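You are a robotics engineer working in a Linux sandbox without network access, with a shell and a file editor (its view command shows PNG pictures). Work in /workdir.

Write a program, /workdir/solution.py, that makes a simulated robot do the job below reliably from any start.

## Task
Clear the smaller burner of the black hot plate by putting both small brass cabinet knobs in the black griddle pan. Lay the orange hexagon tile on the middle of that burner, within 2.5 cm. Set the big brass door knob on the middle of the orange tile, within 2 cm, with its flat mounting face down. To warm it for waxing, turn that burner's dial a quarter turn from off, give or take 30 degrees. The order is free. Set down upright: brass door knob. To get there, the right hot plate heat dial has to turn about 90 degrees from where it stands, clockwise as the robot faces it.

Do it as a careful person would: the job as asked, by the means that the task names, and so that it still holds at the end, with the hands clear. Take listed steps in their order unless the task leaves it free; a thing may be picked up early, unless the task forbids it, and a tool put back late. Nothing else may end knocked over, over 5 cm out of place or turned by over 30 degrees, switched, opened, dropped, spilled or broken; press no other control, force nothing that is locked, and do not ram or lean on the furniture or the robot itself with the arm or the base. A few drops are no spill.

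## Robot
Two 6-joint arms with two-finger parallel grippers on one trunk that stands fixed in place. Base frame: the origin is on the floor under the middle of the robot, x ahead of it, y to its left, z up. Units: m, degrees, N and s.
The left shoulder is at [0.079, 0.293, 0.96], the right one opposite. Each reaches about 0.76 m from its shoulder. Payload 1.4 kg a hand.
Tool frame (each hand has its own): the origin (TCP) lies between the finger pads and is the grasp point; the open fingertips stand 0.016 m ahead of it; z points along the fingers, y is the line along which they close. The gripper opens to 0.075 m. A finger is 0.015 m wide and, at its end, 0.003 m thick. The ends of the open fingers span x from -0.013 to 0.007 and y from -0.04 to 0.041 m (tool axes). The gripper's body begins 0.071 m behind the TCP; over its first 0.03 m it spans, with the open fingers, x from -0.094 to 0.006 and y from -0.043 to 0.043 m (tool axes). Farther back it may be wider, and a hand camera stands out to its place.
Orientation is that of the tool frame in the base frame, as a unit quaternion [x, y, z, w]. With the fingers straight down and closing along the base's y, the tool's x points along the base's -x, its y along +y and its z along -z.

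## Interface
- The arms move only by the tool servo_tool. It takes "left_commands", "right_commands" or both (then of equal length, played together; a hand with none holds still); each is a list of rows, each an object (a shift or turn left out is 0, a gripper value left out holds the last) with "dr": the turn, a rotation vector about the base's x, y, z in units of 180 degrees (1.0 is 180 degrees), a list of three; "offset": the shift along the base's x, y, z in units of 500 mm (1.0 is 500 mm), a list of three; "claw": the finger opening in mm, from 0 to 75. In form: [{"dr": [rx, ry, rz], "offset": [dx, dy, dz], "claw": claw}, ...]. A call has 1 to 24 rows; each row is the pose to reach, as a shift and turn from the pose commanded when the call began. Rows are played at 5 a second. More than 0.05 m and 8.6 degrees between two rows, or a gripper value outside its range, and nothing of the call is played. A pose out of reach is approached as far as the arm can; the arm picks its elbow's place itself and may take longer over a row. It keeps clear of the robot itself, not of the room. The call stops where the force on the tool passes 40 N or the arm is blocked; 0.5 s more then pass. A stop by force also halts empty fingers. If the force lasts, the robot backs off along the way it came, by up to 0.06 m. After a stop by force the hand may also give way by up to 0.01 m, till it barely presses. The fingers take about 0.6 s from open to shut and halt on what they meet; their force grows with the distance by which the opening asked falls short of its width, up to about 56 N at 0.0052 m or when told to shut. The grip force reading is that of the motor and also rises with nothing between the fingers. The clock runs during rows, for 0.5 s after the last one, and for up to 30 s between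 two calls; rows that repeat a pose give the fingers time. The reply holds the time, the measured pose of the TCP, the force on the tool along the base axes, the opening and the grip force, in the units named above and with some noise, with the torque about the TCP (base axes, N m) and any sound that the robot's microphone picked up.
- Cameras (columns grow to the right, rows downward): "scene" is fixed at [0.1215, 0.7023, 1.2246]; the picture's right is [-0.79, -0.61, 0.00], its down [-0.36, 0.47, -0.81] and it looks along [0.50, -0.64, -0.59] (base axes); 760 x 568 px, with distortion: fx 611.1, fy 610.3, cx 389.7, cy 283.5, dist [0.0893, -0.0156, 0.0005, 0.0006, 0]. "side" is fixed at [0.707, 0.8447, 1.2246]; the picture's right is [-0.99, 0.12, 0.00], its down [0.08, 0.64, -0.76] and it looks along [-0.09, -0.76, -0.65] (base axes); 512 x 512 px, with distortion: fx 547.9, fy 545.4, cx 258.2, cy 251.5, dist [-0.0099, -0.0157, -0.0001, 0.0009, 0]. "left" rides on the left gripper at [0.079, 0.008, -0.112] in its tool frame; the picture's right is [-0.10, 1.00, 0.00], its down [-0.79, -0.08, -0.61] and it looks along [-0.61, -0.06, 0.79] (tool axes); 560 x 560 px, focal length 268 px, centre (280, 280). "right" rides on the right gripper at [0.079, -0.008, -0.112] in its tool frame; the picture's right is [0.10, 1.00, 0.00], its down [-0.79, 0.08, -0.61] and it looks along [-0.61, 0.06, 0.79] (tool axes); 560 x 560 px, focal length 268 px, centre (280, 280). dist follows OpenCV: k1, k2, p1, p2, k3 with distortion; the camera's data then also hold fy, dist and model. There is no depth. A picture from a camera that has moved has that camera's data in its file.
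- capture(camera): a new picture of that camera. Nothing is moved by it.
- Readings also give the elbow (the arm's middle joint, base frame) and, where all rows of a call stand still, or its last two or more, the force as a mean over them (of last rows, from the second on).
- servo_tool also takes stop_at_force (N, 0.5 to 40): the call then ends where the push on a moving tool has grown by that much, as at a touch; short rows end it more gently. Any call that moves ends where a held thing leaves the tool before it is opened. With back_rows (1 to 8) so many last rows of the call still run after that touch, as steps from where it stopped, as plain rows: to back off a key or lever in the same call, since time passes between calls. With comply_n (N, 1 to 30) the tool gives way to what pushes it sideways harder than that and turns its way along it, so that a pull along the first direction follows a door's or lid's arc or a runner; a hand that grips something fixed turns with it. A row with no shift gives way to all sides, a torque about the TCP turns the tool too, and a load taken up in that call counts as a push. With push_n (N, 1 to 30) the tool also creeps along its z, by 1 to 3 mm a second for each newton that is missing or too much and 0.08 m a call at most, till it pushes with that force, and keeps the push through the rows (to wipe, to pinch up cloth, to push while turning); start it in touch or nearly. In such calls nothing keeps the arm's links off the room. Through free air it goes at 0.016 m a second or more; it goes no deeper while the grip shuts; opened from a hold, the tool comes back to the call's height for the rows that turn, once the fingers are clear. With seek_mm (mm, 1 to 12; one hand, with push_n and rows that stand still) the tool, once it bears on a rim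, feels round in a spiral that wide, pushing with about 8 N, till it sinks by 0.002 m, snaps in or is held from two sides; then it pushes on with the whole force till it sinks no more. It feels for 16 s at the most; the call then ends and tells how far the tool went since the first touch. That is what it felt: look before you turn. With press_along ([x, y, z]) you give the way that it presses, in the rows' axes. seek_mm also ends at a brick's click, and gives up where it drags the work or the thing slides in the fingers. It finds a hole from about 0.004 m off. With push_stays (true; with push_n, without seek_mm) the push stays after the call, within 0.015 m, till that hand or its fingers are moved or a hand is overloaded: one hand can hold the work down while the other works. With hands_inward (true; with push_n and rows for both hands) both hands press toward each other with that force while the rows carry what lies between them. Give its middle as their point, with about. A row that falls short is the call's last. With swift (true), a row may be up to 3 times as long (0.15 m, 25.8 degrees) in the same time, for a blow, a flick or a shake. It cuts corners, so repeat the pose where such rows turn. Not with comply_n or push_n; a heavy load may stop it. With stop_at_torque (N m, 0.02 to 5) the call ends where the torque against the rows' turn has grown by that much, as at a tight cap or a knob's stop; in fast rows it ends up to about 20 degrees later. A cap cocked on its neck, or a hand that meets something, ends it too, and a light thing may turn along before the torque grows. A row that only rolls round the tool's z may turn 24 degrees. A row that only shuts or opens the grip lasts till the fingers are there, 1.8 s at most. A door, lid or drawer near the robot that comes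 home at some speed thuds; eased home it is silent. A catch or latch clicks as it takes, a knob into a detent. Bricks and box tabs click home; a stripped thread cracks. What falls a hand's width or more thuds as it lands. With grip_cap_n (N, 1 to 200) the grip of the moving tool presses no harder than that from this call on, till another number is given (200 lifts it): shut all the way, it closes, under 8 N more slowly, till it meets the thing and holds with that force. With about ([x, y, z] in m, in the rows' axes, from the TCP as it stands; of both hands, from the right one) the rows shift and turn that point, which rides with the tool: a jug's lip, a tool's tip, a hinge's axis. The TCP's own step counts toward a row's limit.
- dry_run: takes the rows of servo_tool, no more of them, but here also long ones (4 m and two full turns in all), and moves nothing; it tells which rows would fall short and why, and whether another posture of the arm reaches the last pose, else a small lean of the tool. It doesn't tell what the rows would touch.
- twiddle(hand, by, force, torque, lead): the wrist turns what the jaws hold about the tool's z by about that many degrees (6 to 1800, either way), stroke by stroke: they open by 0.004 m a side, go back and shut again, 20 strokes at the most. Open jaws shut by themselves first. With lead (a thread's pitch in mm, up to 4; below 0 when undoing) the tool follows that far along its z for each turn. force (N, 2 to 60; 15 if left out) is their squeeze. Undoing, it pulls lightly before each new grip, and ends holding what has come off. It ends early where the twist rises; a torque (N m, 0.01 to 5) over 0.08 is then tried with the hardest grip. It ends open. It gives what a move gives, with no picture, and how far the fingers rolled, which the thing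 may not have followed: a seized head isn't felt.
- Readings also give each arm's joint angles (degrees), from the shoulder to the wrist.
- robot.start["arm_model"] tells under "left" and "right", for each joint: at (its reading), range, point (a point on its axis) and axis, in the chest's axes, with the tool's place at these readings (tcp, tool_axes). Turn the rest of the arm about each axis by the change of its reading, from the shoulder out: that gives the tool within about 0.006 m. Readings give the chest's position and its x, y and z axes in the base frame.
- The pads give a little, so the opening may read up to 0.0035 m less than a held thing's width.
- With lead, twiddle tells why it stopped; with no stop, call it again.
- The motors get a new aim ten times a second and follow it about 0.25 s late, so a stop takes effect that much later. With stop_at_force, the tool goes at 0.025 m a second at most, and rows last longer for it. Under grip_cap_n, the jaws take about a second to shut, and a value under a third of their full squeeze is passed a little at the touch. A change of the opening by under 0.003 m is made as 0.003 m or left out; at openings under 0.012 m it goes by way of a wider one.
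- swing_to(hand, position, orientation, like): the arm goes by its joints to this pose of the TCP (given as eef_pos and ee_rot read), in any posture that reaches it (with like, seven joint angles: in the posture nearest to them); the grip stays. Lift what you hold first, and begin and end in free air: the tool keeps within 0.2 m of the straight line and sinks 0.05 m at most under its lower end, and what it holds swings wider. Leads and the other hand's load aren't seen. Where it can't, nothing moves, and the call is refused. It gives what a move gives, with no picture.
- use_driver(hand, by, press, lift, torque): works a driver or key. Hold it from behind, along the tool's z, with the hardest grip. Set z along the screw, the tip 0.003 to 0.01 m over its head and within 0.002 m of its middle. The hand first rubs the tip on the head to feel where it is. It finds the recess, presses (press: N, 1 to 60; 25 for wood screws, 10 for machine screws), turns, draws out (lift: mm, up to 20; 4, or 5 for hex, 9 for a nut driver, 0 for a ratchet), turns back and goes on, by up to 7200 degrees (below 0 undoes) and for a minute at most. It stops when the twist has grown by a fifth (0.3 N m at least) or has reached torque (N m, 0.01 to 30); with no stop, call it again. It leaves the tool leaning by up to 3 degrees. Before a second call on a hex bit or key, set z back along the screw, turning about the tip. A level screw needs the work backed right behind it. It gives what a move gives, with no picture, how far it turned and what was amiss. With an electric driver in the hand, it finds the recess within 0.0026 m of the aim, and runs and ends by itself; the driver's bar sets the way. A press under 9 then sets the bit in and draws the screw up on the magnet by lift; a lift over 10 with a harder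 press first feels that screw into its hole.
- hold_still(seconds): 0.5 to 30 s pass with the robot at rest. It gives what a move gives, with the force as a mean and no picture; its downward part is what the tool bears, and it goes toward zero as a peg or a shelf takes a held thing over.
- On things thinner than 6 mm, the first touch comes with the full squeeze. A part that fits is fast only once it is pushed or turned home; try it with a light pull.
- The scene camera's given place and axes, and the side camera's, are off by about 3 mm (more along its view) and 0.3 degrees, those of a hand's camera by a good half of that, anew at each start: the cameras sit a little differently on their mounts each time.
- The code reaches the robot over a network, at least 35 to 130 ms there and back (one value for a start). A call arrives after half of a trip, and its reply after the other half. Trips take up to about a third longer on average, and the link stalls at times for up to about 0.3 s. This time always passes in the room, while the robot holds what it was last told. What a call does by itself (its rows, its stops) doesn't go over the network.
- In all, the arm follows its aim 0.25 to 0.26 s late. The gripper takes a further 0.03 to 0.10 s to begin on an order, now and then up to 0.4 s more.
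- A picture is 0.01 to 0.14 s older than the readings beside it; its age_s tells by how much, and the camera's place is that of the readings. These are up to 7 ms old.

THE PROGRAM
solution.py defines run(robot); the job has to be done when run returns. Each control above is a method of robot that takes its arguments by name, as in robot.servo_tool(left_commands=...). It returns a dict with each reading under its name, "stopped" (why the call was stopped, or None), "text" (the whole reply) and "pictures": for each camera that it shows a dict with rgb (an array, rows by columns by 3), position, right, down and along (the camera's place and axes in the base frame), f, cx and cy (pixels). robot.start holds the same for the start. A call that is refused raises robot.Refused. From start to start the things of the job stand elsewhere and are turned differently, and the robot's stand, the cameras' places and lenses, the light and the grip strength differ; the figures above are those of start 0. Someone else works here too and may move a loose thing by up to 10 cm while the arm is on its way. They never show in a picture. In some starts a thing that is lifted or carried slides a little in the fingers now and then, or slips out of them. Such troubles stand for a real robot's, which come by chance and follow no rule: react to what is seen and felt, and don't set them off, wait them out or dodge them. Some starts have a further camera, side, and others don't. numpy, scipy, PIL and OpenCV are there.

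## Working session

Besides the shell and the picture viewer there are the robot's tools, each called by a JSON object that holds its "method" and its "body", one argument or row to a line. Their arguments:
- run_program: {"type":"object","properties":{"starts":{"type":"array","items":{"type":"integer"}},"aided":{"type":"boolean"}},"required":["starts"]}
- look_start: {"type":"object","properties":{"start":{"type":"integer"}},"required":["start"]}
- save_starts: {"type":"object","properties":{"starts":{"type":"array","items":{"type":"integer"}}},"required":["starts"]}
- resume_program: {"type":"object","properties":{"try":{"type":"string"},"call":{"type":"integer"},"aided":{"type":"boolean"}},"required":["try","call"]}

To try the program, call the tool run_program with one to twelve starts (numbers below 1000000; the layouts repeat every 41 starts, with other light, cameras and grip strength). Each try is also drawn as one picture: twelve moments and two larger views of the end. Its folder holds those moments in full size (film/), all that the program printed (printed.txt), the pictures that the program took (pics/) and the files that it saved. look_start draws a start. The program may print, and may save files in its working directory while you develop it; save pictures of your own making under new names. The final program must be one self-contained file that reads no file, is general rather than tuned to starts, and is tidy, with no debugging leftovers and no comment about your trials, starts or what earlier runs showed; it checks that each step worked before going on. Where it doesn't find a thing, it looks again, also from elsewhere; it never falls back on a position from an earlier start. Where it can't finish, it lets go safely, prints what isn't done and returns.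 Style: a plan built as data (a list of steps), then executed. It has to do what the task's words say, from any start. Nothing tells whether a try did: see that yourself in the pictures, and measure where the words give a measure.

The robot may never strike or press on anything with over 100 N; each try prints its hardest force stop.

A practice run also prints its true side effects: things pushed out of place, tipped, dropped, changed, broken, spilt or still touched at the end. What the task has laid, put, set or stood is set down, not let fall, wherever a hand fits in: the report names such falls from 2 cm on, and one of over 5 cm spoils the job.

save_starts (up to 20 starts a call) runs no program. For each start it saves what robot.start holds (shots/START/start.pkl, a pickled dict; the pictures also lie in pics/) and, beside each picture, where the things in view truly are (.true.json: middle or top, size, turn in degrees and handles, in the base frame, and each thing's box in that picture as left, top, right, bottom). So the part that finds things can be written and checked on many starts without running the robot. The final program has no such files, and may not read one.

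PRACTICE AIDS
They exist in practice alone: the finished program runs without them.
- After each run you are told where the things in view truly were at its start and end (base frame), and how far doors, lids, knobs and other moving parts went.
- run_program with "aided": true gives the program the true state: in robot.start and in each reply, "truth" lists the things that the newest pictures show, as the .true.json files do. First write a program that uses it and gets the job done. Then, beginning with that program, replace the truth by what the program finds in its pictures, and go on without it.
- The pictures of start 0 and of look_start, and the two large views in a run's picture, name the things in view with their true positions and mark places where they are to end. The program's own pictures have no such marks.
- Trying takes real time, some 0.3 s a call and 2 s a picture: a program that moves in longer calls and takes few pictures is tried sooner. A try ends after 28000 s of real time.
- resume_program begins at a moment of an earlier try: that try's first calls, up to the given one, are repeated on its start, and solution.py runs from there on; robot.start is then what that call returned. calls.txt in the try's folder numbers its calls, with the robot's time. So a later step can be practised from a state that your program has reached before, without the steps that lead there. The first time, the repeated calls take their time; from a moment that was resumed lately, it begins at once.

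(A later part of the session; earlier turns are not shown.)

View /workdir/dev/m0.png

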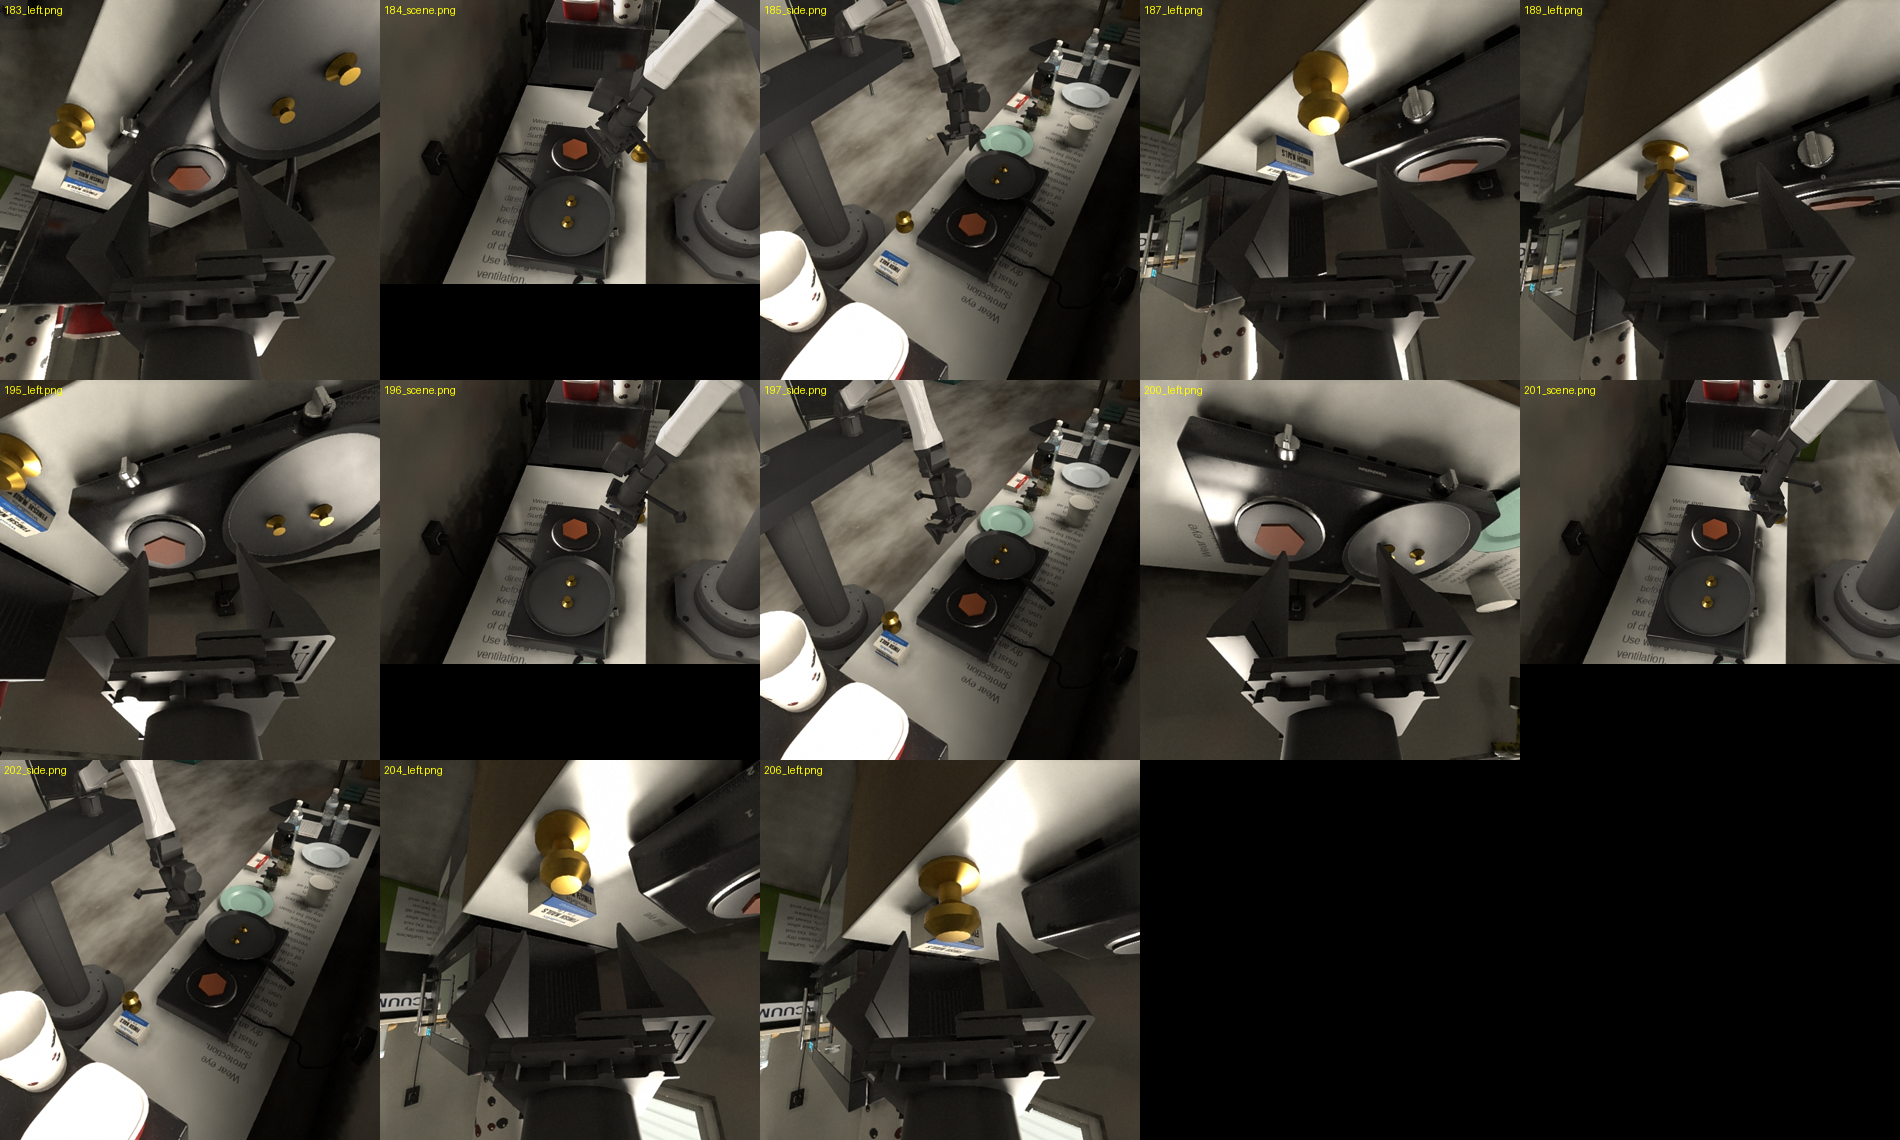

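{"method": "run_program", "body": {
  "starts": [276,277,278,279,280,281,282,283,284,285,286,287]
}}

```text
start 276: the program ran to its end; ended at 410 s after 170 calls; force stops 0; side effects: none; picture: runs/068_start276/film.png
truly, at the start (base frame, m): cabinet knob middle [0.54, -0.02, 0.527], turned 180.0 degrees; griddle pan middle [0.636, 0.167, 0.537], turned -30.0 degrees; cabinet knob middle [0.6, 0.0, 0.527], turned 180.0 degrees; hexagon floor tile middle [0.45, -0.27, 0.493], turned 180.0 degrees; right plate top [0.59, -0.035, 0.515], turned -90.0 degrees; brass door knob middle [0.567, -0.237, 0.472], turned -16.0 degrees; right hot plate heat dial middle [0.449, -0.035, 0.479], turned to 210.0 degrees (shut 210.0, open 0.0); soda cup middle [0.48, -0.525, 0.815], turned 180.0 degrees; finish nail box middle [0.45, -0.27, 0.465], turned 180.0 degrees; left hot plate heat dial middle [0.449, 0.215, 0.479], turned to 210.0 degrees (shut 210.0, open 0.0); hot plate middle [0.585, 0.09, 0.477], turned -90.0 degrees
truly, at the end (base frame, m): cabinet knob middle [0.516, 0.174, 0.532], turned -159.0 degrees; griddle pan middle [0.636, 0.167, 0.537], turned -30.0 degrees; cabinet knob middle [0.571, 0.168, 0.532], turned -166.0 degrees; hexagon floor tile middle [0.594, -0.035, 0.518], turned -116.0 degrees; right plate top [0.59, -0.035, 0.515], turned -90.0 degrees; brass door knob middle [0.594, -0.033, 0.554], turned 4.0 degrees; right hot plate heat dial middle [0.449, -0.035, 0.479], turned to 121.6 degrees (shut 210.0, open 0.0); soda cup middle [0.48, -0.525, 0.815], turned 180.0 degrees
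truly, parts that move: right hot plate heat dial turns from 210 (shut) to 0 (open) degrees: 210 at the start, 121.6 to 210 on the way, 121.6 at the end; left hot plate heat dial turns from 210 (shut) to 0 (open) degrees: 210 at the start, 210 to 210 on the way, 210 at the end; microwave door turns from 0 (shut) to 100 (open) degrees: 0 at the start, 0 to 0 on the way, 0 at the end
Next: the work place found
Next: one cabinet knob in the pan
Trouble: the second cabinet knob is no longer where it was
Next: one cabinet knob in the pan
Trouble: the second cabinet knob is no longer where it was
Next: one cabinet knob in the pan
Next: both cabinet knobs in the pan
Next: the tile drawn over an edge
Next: the tile drawn over an edge
Next: the tile on the burner
Next: the door knob upright on the tile's middle
Next: the dial a quarter turn from off
The job is done.

start 277: the program ran to its end; ended at 381 s after 174 calls; force stops 0; side effects: none; picture: runs/068_start277/film.png
truly, at the start (base frame, m): cabinet knob middle [0.59, -0.07, 0.527], turned 180.0 degrees; griddle pan middle [0.686, 0.117, 0.537], turned -30.0 degrees; cabinet knob middle [0.65, -0.05, 0.527], turned 180.0 degrees; hexagon floor tile middle [0.5, -0.32, 0.493], turned 180.0 degrees; right plate top [0.64, -0.085, 0.515], turned -90.0 degrees; brass door knob middle [0.603, -0.326, 0.472], turned 44.0 degrees; right hot plate heat dial middle [0.499, -0.085, 0.479], turned to 210.0 degrees (shut 210.0, open 0.0); soda cup middle [0.53, -0.575, 0.815], turned 180.0 degrees; finish nail box middle [0.5, -0.32, 0.465], turned 180.0 degrees; left hot plate heat dial middle [0.499, 0.165, 0.479], turned to 210.0 degrees (shut 210.0, open 0.0); takeout box middle [0.7, -0.61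, 0.77], turned -90.0 degrees
truly, at the end (base frame, m): cabinet knob middle [0.621, 0.188, 0.532], turned -175.0 degrees; griddle pan middle [0.685, 0.117, 0.537], turned -30.0 degrees; cabinet knob middle [0.568, 0.125, 0.532], turned -161.0 degrees; hexagon floor tile middle [0.641, -0.081, 0.518], turned 170.0 degrees; right plate top [0.639, -0.085, 0.515], turned -90.0 degrees; brass door knob middle [0.642, -0.081, 0.554], turned 69.0 degrees; right hot plate heat dial middle [0.498, -0.085, 0.479], turned to 117.9 degrees (shut 210.0, open 0.0); soda cup middle [0.53, -0.575, 0.815], turned 180.0 degrees
truly, parts that move: right hot plate heat dial turns from 210 (shut) to 0 (open) degrees: 210 at the start, 117.9 to 210 on the way, 117.9 at the end; left hot plate heat dial turns from 210 (shut) to 0 (open) degrees: 210 at the start, 210 to 210 on the way, 210 at the end; microwave door turns from 0 (shut) to 100 (open) degrees: 0 at the start, 0 to 0 on the way, 0 at the end
Next: the work place found
Next: one cabinet knob in the pan
Trouble: the left arm was stopped: stopped in row 5 (left hand): the held thing left the tool; the commanded pose is now the measured one
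Next: one cabinet knob in the pan
Next: both cabinet knobs in the pan
Next: the tile drawn over an edge
Next: the tile drawn over an edge
Next: the tile on the burner
Next: the door knob upright on the tile's middle
Next: the dial a quarter turn from off
The job is done.

start 278: the program ran to its end; ended at 351 s after 154 calls; force stops 0; side effects: none; picture: runs/068_start278/film.png
truly, at the start (base frame, m): cabinet knob middle [0.59, 0.03, 0.527], turned 180.0 degrees; griddle pan middle [0.686, 0.217, 0.537], turned -30.0 degrees; cabinet knob middle [0.65, 0.05, 0.527], turned 180.0 degrees; hexagon floor tile middle [0.5, -0.22, 0.493], turned 180.0 degrees; right plate top [0.64, 0.015, 0.515], turned -90.0 degrees; brass door knob middle [0.635, -0.243, 0.472], turned -47.0 degrees; right hot plate heat dial middle [0.499, 0.015, 0.479], turned to 210.0 degrees (shut 210.0, open 0.0); soda cup middle [0.53, -0.475, 0.815], turned 180.0 degrees; left hot plate heat dial middle [0.499, 0.265, 0.479], turned to 210.0 degrees (shut 210.0, open 0.0); hot plate middle [0.635, 0.14, 0.477], turned -90.0 degrees; finish nail box middle [0.5, -0.22, 0.465], turned 180.0 degrees
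truly, at the end (base frame, m): cabinet knob middle [0.621, 0.288, 0.532], turned -154.0 degrees; griddle pan middle [0.686, 0.217, 0.537], turned -30.0 degrees; cabinet knob middle [0.62, 0.218, 0.532], turned -166.0 degrees; hexagon floor tile middle [0.643, 0.013, 0.518], turned -124.0 degrees; right plate top [0.64, 0.015, 0.515], turned -90.0 degrees; brass door knob middle [0.645, 0.015, 0.554], turned -39.0 degrees; right hot plate heat dial middle [0.498, 0.015, 0.479], turned to 118.9 degrees (shut 210.0, open 0.0); soda cup middle [0.53, -0.475, 0.815], turned 180.0 degrees
truly, parts that move: right hot plate heat dial turns from 210 (shut) to 0 (open) degrees: 210 at the start, 118.9 to 210 on the way, 118.9 at the end; left hot plate heat dial turns from 210 (shut) to 0 (open) degrees: 210 at the start, 210 to 210 on the way, 210 at the end; microwave door turns from 0 (shut) to 100 (open) degrees: 0 at the start, 0 to 0 on the way, 0 at the end
Next: the work place found
Next: one cabinet knob in the pan
Next: both cabinet knobs in the pan
Next: the tile drawn over an edge
Next: the tile on the burner
Next: the door knob upright on the tile's middle
Next: the dial a quarter turn from off
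Next: the dial a quarter turn from off
The job is done.

start 279: the program ran to its end; ended at 320 s after 144 calls; force stops 0; side effects: none; picture: runs/068_start279/film.png
truly, at the start (base frame, m): cabinet knob middle [0.54, -0.02, 0.527], turned 180.0 degrees; griddle pan middle [0.636, 0.167, 0.537], turned -30.0 degrees; cabinet knob middle [0.6, 0.0, 0.527], turned 180.0 degrees; hexagon floor tile middle [0.45, -0.27, 0.493], turned 180.0 degrees; right plate top [0.59, -0.035, 0.515], turned -90.0 degrees; brass door knob middle [0.574, -0.301, 0.472], turned -42.0 degrees; right hot plate heat dial middle [0.449, -0.035, 0.479], turned to 210.0 degrees (shut 210.0, open 0.0); soda cup middle [0.48, -0.525, 0.815], turned 180.0 degrees; left hot plate heat dial middle [0.449, 0.215, 0.479], turned to 210.0 degrees (shut 210.0, open 0.0); takeout box middle [0.65, -0.56, 0.77], turned -90.0 degrees; hot plate middle [0.585, 0.09, 0.477], turned -90.0 degrees; finish nail box middle [0.45, -0.27, 0.465], turned 180.0 degrees
truly, at the end (base frame, m): cabinet knob middle [0.57, 0.239, 0.532], turned -153.0 degrees; griddle pan middle [0.636, 0.167, 0.537], turned -30.0 degrees; cabinet knob middle [0.569, 0.167, 0.532], turned -166.0 degrees; hexagon floor tile middle [0.594, -0.033, 0.518], turned -123.0 degrees; right plate top [0.59, -0.035, 0.515], turned -90.0 degrees; brass door knob middle [0.594, -0.031, 0.554], turned -15.0 degrees; right hot plate heat dial middle [0.448, -0.035, 0.479], turned to 121.7 degrees (shut 210.0, open 0.0); soda cup middle [0.48, -0.525, 0.815], turned 180.0 degrees
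truly, parts that move: right hot plate heat dial turns from 210 (shut) to 0 (open) degrees: 210 at the start, 121.7 to 210 on the way, 121.7 at the end; left hot plate heat dial turns from 210 (shut) to 0 (open) degrees: 210 at the start, 210 to 210 on the way, 210 at the end; microwave door turns from 0 (shut) to 100 (open) degrees: 0 at the start, 0 to 0 on the way, 0 at the end
Next: the work place found
Next: one cabinet knob in the pan
Next: both cabinet knobs in the pan
Next: the tile drawn over an edge
Next: the tile on the burner
Next: the door knob upright on the tile's middle
Next: the dial a quarter turn from off
The job is done.

start 280: the program ran to its end; ended at 365 s after 166 calls; force stops 0; side effects: none; picture: runs/068_start280/film.png
truly, at the start (base frame, m): cabinet knob middle [0.49, -0.07, 0.527], turned 180.0 degrees; griddle pan middle [0.586, 0.117, 0.537], turned -30.0 degrees; cabinet knob middle [0.55, -0.05, 0.527], turned 180.0 degrees; hexagon floor tile middle [0.4, -0.32, 0.493], turned 180.0 degrees; right plate top [0.54, -0.085, 0.515], turned -90.0 degrees; brass door knob middle [0.531, -0.352, 0.472], turned -165.0 degrees; right hot plate heat dial middle [0.399, -0.085, 0.479], turned to 210.0 degrees (shut 210.0, open 0.0); soda cup middle [0.43, -0.575, 0.815], turned 180.0 degrees; finish nail box middle [0.4, -0.32, 0.465], turned 180.0 degrees; takeout box middle [0.6, -0.61, 0.77], turned -90.0 degrees; left hot plate heat dial middle [0.399, 0.165, 0.479], turned to 210.0 degrees (shut 210.0, open 0.0); hot plate middle [0.535, 0.04, 0.477], turned -90.0 degrees
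truly, at the end (base frame, m): cabinet knob middle [0.52, 0.189, 0.532], turned -152.0 degrees; griddle pan middle [0.586, 0.117, 0.537], turned -30.0 degrees; cabinet knob middle [0.521, 0.119, 0.532], turned -166.0 degrees; hexagon floor tile middle [0.541, -0.083, 0.518], turned 172.0 degrees; right plate top [0.54, -0.085, 0.515], turned -90.0 degrees; brass door knob middle [0.539, -0.083, 0.554], turned -134.0 degrees; right hot plate heat dial middle [0.398, -0.085, 0.479], turned to 118.3 degrees (shut 210.0, open 0.0); soda cup middle [0.43, -0.575, 0.815], turned 180.0 degrees
truly, parts that move: right hot plate heat dial turns from 210 (shut) to 0 (open) degrees: 210 at the start, 118.3 to 210 on the way, 118.3 at the end; left hot plate heat dial turns from 210 (shut) to 0 (open) degrees: 210 at the start, 210 to 210 on the way, 210 at the end; microwave door turns from 0 (shut) to 100 (open) degrees: 0 at the start, 0 to 0 on the way, 0 at the end
Next: the work place found
Next: one cabinet knob in the pan
Next: both cabinet knobs in the pan
Next: the tile drawn over an edge
Next: the tile drawn over an edge
Next: the tile on the burner
Next: the door knob upright on the tile's middle
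Next: the dial a quarter turn from off
Next: the dial a quarter turn from off
The job is done.

start 281: the program ran to its end; ended at 629 s after 275 calls; force stops 0; side effects: none; picture: runs/068_start281/film.png
truly, at the start (base frame, m): cabinet knob middle [0.59, -0.02, 0.527], turned 180.0 degrees; griddle pan middle [0.686, 0.167, 0.537], turned -30.0 degrees; cabinet knob middle [0.65, 0.0, 0.527], turned 180.0 degrees; hexagon floor tile middle [0.5, -0.27, 0.493], turned 180.0 degrees; right plate top [0.64, -0.035, 0.515], turned -90.0 degrees; brass door knob middle [0.634, -0.237, 0.472], turned 24.0 degrees; right hot plate heat dial middle [0.499, -0.035, 0.479], turned to 210.0 degrees (shut 210.0, open 0.0); soda cup middle [0.53, -0.525, 0.815], turned 180.0 degrees; finish nail box middle [0.5, -0.27, 0.465], turned 180.0 degrees; left hot plate heat dial middle [0.499, 0.215, 0.479], turned to 210.0 degrees (shut 210.0, open 0.0); takeout box middle [0.7, -0.56, 0.77], turned -90.0 degrees; hot plate middle [0.635, 0.09, 0.477], turned -90.0 degrees; microwave door middle [0.448, -0.664, 0.591], turned to 0.0 degrees (shut 0.0, open 100.0)
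truly, at the end (base frame, m): cabinet knob middle [0.618, 0.243, 0.532], turned -167.0 degrees; griddle pan middle [0.678, 0.168, 0.537], turned -33.0 degrees; cabinet knob middle [0.593, 0.183, 0.532], turned -127.0 degrees; hexagon floor tile middle [0.625, -0.028, 0.518], turned -123.0 degrees; right plate top [0.622, -0.032, 0.515], turned -93.0 degrees; brass door knob middle [0.626, -0.027, 0.554], turned 58.0 degrees; right hot plate heat dial middle [0.481, -0.025, 0.479], turned to 120.3 degrees (shut 210.0, open 0.0); soda cup middle [0.53, -0.525, 0.815], turned 180.0 degrees
truly, parts that move: right hot plate heat dial turns from 210 (shut) to 0 (open) degrees: 210 at the start, 120.3 to 210 on the way, 120.3 at the end; left hot plate heat dial turns from 210 (shut) to 0 (open) degrees: 210 at the start, 210 to 210 on the way, 210 at the end; microwave door turns from 0 (shut) to 100 (open) degrees: 0 at the start, 0 to 0 on the way, 0 at the end
Next: the work place found
Next: one cabinet knob in the pan
Next: both cabinet knobs in the pan
Trouble: the fingers did not meet the second cabinet knob
Next: both cabinet knobs in the pan
Next: the work place found
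Next: both cabinet knobs in the pan
Trouble: the left arm was stopped: stopped in row 9 (left hand): the held thing left the tool; the commanded pose is now the measured one
Next: both cabinet knobs in the pan
Trouble: the second cabinet knob is no longer where it was
Next: both cabinet knobs in the pan
Next: both cabinet knobs in the pan
Next: the tile drawn over an edge
Next: the tile drawn over an edge
Next: the tile on the burner
Next: the door knob upright on the tile's middle
Next: the dial a quarter turn from off
The job is done.

start 282: the program ran to its end; ended at 383 s after 172 calls; force stops 0; side effects: none; picture: runs/068_start282/film.png
truly, at the start (base frame, m): cabinet knob middle [0.509, -0.396, 0.527], turned 135.0 degrees; griddle pan middle [0.709, -0.331, 0.537], turned -75.0 degrees; cabinet knob middle [0.566, -0.424, 0.527], turned 135.0 degrees; hexagon floor tile middle [0.269, -0.509, 0.493], turned 135.0 degrees; right plate top [0.534, -0.442, 0.515], turned -135.0 degrees; brass door knob middle [0.374, -0.575, 0.472], turned -8.0 degrees; right hot plate heat dial middle [0.434, -0.342, 0.479], turned to 210.0 degrees (shut 210.0, open 0.0); soda cup middle [0.11, -0.711, 0.815], turned 135.0 degrees; finish nail box middle [0.269, -0.509, 0.465], turned 135.0 degrees
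truly, at the end (base frame, m): cabinet knob middle [0.627, -0.258, 0.532], turned 152.0 degrees; griddle pan middle [0.709, -0.331, 0.537], turned -75.0 degrees; cabinet knob middle [0.663, -0.315, 0.532], turned 144.0 degrees; hexagon floor tile middle [0.542, -0.446, 0.518], turned -163.0 degrees; right plate top [0.534, -0.442, 0.515], turned -135.0 degrees; brass door knob middle [0.545, -0.447, 0.554], turned 15.0 degrees; right hot plate heat dial middle [0.434, -0.342, 0.479], turned to 120.9 degrees (shut 210.0, open 0.0); soda cup middle [0.11, -0.711, 0.815], turned 135.0 degrees
truly, parts that move: right hot plate heat dial turns from 210 (shut) to 0 (open) degrees: 210 at the start, 120.9 to 210 on the way, 120.9 at the end; left hot plate heat dial turns from 210 (shut) to 0 (open) degrees: 210 at the start, 210 to 210 on the way, 210 at the end; microwave door turns from 0 (shut) to 100 (open) degrees: 0 at the start, 0 to 0 on the way, 0 at the end
Next: the work place found
Next: one cabinet knob in the pan
Next: both cabinet knobs in the pan
Trouble: the first cabinet knob is no longer where it was
Next: both cabinet knobs in the pan
Next: the tile drawn over an edge
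Next: the tile on the burner
Next: the door knob upright on the tile's middle
Next: the dial a quarter turn from off
Next: the dial a quarter turn from off
The job is done.

start 283: the program ran to its end; ended at 320 s after 149 calls; force stops 0; side effects: none; picture: runs/068_start283/film.png
truly, at the start (base frame, m): cabinet knob middle [0.54, -0.02, 0.527], turned 180.0 degrees; griddle pan middle [0.636, 0.167, 0.537], turned -30.0 degrees; cabinet knob middle [0.6, 0.0, 0.527], turned 180.0 degrees; hexagon floor tile middle [0.45, -0.27, 0.493], turned 180.0 degrees; right plate top [0.59, -0.035, 0.515], turned -90.0 degrees; brass door knob middle [0.559, -0.256, 0.472], turned 85.0 degrees; right hot plate heat dial middle [0.449, -0.035, 0.479], turned to 210.0 degrees (shut 210.0, open 0.0); soda cup middle [0.48, -0.525, 0.815], turned 180.0 degrees; takeout box middle [0.65, -0.56, 0.77], turned -90.0 degrees; finish nail box middle [0.45, -0.27, 0.465], turned 180.0 degrees; left hot plate heat dial middle [0.449, 0.215, 0.479], turned to 210.0 degrees (shut 210.0, open 0.0)
truly, at the end (base frame, m): cabinet knob middle [0.57, 0.24, 0.532], turned -159.0 degrees; griddle pan middle [0.636, 0.167, 0.537], turned -30.0 degrees; cabinet knob middle [0.57, 0.169, 0.532], turned -166.0 degrees; hexagon floor tile middle [0.591, -0.034, 0.518], turned 164.0 degrees; right plate top [0.59, -0.035, 0.515], turned -90.0 degrees; brass door knob middle [0.588, -0.033, 0.554], turned 106.0 degrees; right hot plate heat dial middle [0.448, -0.035, 0.479], turned to 121.2 degrees (shut 210.0, open 0.0); soda cup middle [0.48, -0.525, 0.815], turned 180.0 degrees
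truly, parts that move: right hot plate heat dial turns from 210 (shut) to 0 (open) degrees: 210 at the start, 121.2 to 210 on the way, 121.2 at the end; left hot plate heat dial turns from 210 (shut) to 0 (open) degrees: 210 at the start, 210 to 210 on the way, 210 at the end; microwave door turns from 0 (shut) to 100 (open) degrees: 0 at the start, 0 to 0 on the way, 0 at the end
Next: the work place found
Next: one cabinet knob in the pan
Next: both cabinet knobs in the pan
Next: the tile drawn over an edge
Next: the tile on the burner
Next: the door knob upright on the tile's middle
Next: the dial a quarter turn from off
The job is done.

start 284: the program ran to its end; ended at 362 s after 151 calls; force stops 0; side effects: none; picture: runs/068_start284/film.png
truly, at the start (base frame, m): cabinet knob middle [0.54, 0.08, 0.527], turned 180.0 degrees; griddle pan middle [0.636, 0.267, 0.537], turned -30.0 degrees; cabinet knob middle [0.6, 0.1, 0.527], turned 180.0 degrees; hexagon floor tile middle [0.45, -0.17, 0.493], turned 180.0 degrees; right plate top [0.59, 0.065, 0.515], turned -90.0 degrees; brass door knob middle [0.575, -0.128, 0.472], turned 161.0 degrees; right hot plate heat dial middle [0.449, 0.065, 0.479], turned to 210.0 degrees (shut 210.0, open 0.0); soda cup middle [0.48, -0.425, 0.815], turned 180.0 degrees; finish nail box middle [0.45, -0.17, 0.465], turned 180.0 degrees; left hot plate heat dial middle [0.449, 0.315, 0.479], turned to 210.0 degrees (shut 210.0, open 0.0); hot plate middle [0.585, 0.19, 0.477], turned -90.0 degrees
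truly, at the end (base frame, m): cabinet knob middle [0.57, 0.338, 0.532], turned -153.0 degrees; griddle pan middle [0.636, 0.267, 0.537], turned -30.0 degrees; cabinet knob middle [0.57, 0.269, 0.532], turned -163.0 degrees; hexagon floor tile middle [0.594, 0.067, 0.518], turned -119.0 degrees; right plate top [0.59, 0.065, 0.515], turned -90.0 degrees; brass door knob middle [0.596, 0.067, 0.554], turned 146.0 degrees; right hot plate heat dial middle [0.448, 0.065, 0.479], turned to 116.2 degrees (shut 210.0, open 0.0); soda cup middle [0.48, -0.425, 0.815], turned 180.0 degrees
truly, parts that move: right hot plate heat dial turns from 210 (shut) to 0 (open) degrees: 210 at the start, 116.2 to 210 on the way, 116.2 at the end; left hot plate heat dial turns from 210 (shut) to 0 (open) degrees: 210 at the start, 210 to 210 on the way, 210 at the end; microwave door turns from 0 (shut) to 100 (open) degrees: 0 at the start, 0 to 0 on the way, 0 at the end
Next: the work place found
Next: one cabinet knob in the pan
Next: both cabinet knobs in the pan
Next: the tile drawn over an edge
Next: the tile drawn over an edge
Next: the tile on the burner
Next: the door knob upright on the tile's middle
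Next: the dial a quarter turn from off
The job is done.

start 285: the program ran to its end; ended at 443 s after 185 calls; force stops 0; side effects: none; picture: runs/068_start285/film.png
truly, at the start (base frame, m): cabinet knob middle [0.54, 0.18, 0.527], turned -180.0 degrees; griddle pan middle [0.636, 0.367, 0.537], turned -30.0 degrees; cabinet knob middle [0.6, 0.2, 0.527], turned -180.0 degrees; hexagon floor tile middle [0.45, -0.07, 0.493], turned 180.0 degrees; right plate top [0.59, 0.165, 0.515], turned -90.0 degrees; brass door knob middle [0.556, -0.081, 0.472], turned 67.0 degrees; right hot plate heat dial middle [0.449, 0.165, 0.479], turned to 210.0 degrees (shut 210.0, open 0.0); soda cup middle [0.48, -0.325, 0.815], turned 180.0 degrees; left hot plate heat dial middle [0.449, 0.415, 0.479], turned to 210.0 degrees (shut 210.0, open 0.0); hot plate middle [0.585, 0.29, 0.477], turned -90.0 degrees; finish nail box middle [0.45, -0.07, 0.465], turned 180.0 degrees; takeout box middle [0.65, -0.36, 0.77], turned -90.0 degrees
truly, at the end (base frame, m): cabinet knob middle [0.572, 0.441, 0.532], turned -151.0 degrees; griddle pan middle [0.636, 0.367, 0.537], turned -30.0 degrees; cabinet knob middle [0.57, 0.369, 0.532], turned -161.0 degrees; hexagon floor tile middle [0.596, 0.164, 0.518], turned -154.0 degrees; right plate top [0.59, 0.165, 0.515], turned -90.0 degrees; brass door knob middle [0.592, 0.165, 0.554], turned 112.0 degrees; right hot plate heat dial middle [0.449, 0.165, 0.479], turned to 119.8 degrees (shut 210.0, open 0.0); soda cup middle [0.48, -0.325, 0.815], turned 180.0 degrees; takeout box middle [0.52, -0.54, 0.76], turned -90.0 degrees; microwave door middle [0.398, -0.464, 0.591], turned to 0.0 degrees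 (shut 0.0, open 100.0); takeout box middle [0.65, -0.36, 0.77], turned -90.0 degrees
truly, parts that move: right hot plate heat dial turns from 210 (shut) to 0 (open) degrees: 210 at the start, 119.8 to 210 on the way, 119.8 at the end; left hot plate heat dial turns from 210 (shut) to 0 (open) degrees: 210 at the start, 210 to 210 on the way, 210 at the end; microwave door turns from 0 (shut) to 100 (open) degrees: 0 at the start, 0 to 0 on the way, 0 at the end
Next: the work place found
Next: one cabinet knob in the pan
Next: both cabinet knobs in the pan
Next: the tile drawn over an edge
Next: the tile drawn over an edge
Next: the tile on the burner
Next: the door knob upright on the tile's middle
Next: the door knob upright on the tile's middle
Next: the dial a quarter turn from off
The job is done.

start 286: the program ran to its end; ended at 320 s after 143 calls; force stops 0; side effects: none; picture: runs/068_start286/film.png
truly, at the start (base frame, m): cabinet knob middle [0.54, -0.02, 0.527], turned 180.0 degrees; griddle pan middle [0.636, 0.167, 0.537], turned -30.0 degrees; cabinet knob middle [0.6, 0.0, 0.527], turned 180.0 degrees; hexagon floor tile middle [0.45, -0.27, 0.493], turned 180.0 degrees; right plate top [0.59, -0.035, 0.515], turned -90.0 degrees; brass door knob middle [0.556, -0.315, 0.472], turned -155.0 degrees; right hot plate heat dial middle [0.449, -0.035, 0.479], turned to 210.0 degrees (shut 210.0, open 0.0); soda cup middle [0.48, -0.525, 0.815], turned 180.0 degrees; finish nail box middle [0.45, -0.27, 0.465], turned 180.0 degrees; left hot plate heat dial middle [0.449, 0.215, 0.479], turned to 210.0 degrees (shut 210.0, open 0.0); takeout box middle [0.65, -0.56, 0.77], turned -90.0 degrees; hot plate middle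 [0.585, 0.09, 0.477], turned -90.0 degrees
truly, at the end (base frame, m): cabinet knob middle [0.569, 0.238, 0.532], turned -161.0 degrees; griddle pan middle [0.636, 0.167, 0.537], turned -30.0 degrees; cabinet knob middle [0.571, 0.168, 0.532], turned -167.0 degrees; hexagon floor tile middle [0.593, -0.032, 0.518], turned -122.0 degrees; right plate top [0.59, -0.035, 0.515], turned -90.0 degrees; brass door knob middle [0.594, -0.032, 0.554], turned -126.0 degrees; right hot plate heat dial middle [0.448, -0.035, 0.479], turned to 121.3 degrees (shut 210.0, open 0.0); soda cup middle [0.48, -0.525, 0.815], turned 180.0 degrees
truly, parts that move: right hot plate heat dial turns from 210 (shut) to 0 (open) degrees: 210 at the start, 121.3 to 210 on the way, 121.3 at the end; left hot plate heat dial turns from 210 (shut) to 0 (open) degrees: 210 at the start, 210 to 210 on the way, 210 at the end; microwave door turns from 0 (shut) to 100 (open) degrees: 0 at the start, 0 to 0 on the way, 0 at the end
Next: the work place found
Next: one cabinet knob in the pan
Next: both cabinet knobs in the pan
Next: the tile drawn over an edge
Next: the tile on the burner
Next: the door knob upright on the tile's middle
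Next: the dial a quarter turn from off
The job is done.

start 287: the program ran to its end; ended at 349 s after 158 calls; force stops 0; side effects: none; picture: runs/068_start287/film.png
truly, at the start (base frame, m): cabinet knob middle [0.59, 0.03, 0.527], turned 180.0 degrees; griddle pan middle [0.686, 0.217, 0.537], turned -30.0 degrees; cabinet knob middle [0.65, 0.05, 0.527], turned 180.0 degrees; hexagon floor tile middle [0.5, -0.22, 0.493], turned 180.0 degrees; right plate top [0.64, 0.015, 0.515], turned -90.0 degrees; brass door knob middle [0.619, -0.248, 0.472], turned 51.0 degrees; right hot plate heat dial middle [0.499, 0.015, 0.479], turned to 210.0 degrees (shut 210.0, open 0.0); soda cup middle [0.53, -0.475, 0.815], turned 180.0 degrees; finish nail box middle [0.5, -0.22, 0.465], turned 180.0 degrees; left hot plate heat dial middle [0.499, 0.265, 0.479], turned to 210.0 degrees (shut 210.0, open 0.0)
truly, at the end (base frame, m): cabinet knob middle [0.621, 0.288, 0.532], turned -157.0 degrees; griddle pan middle [0.686, 0.217, 0.537], turned -30.0 degrees; cabinet knob middle [0.617, 0.219, 0.532], turned -165.0 degrees; hexagon floor tile middle [0.644, 0.014, 0.518], turned -126.0 degrees; right plate top [0.64, 0.015, 0.515], turned -90.0 degrees; brass door knob middle [0.647, 0.016, 0.554], turned 55.0 degrees; right hot plate heat dial middle [0.498, 0.015, 0.479], turned to 119.2 degrees (shut 210.0, open 0.0); soda cup middle [0.53, -0.475, 0.815], turned 180.0 degrees
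truly, parts that move: right hot plate heat dial turns from 210 (shut) to 0 (open) degrees: 210 at the start, 119.2 to 210 on the way, 119.2 at the end; left hot plate heat dial turns from 210 (shut) to 0 (open) degrees: 210 at the start, 210 to 210 on the way, 210 at the end; microwave door turns from 0 (shut) to 100 (open) degrees: 0 at the start, 0 to 0 on the way, 0 at the end
Next: the work place found
Next: one cabinet knob in the pan
Next: both cabinet knobs in the pan
Next: the tile drawn over an edge
Next: the tile on the burner
Next: the door knob upright on the tile's middle
Next: the dial a quarter turn from off
Next: the dial a quarter turn from off
The job is done.
```

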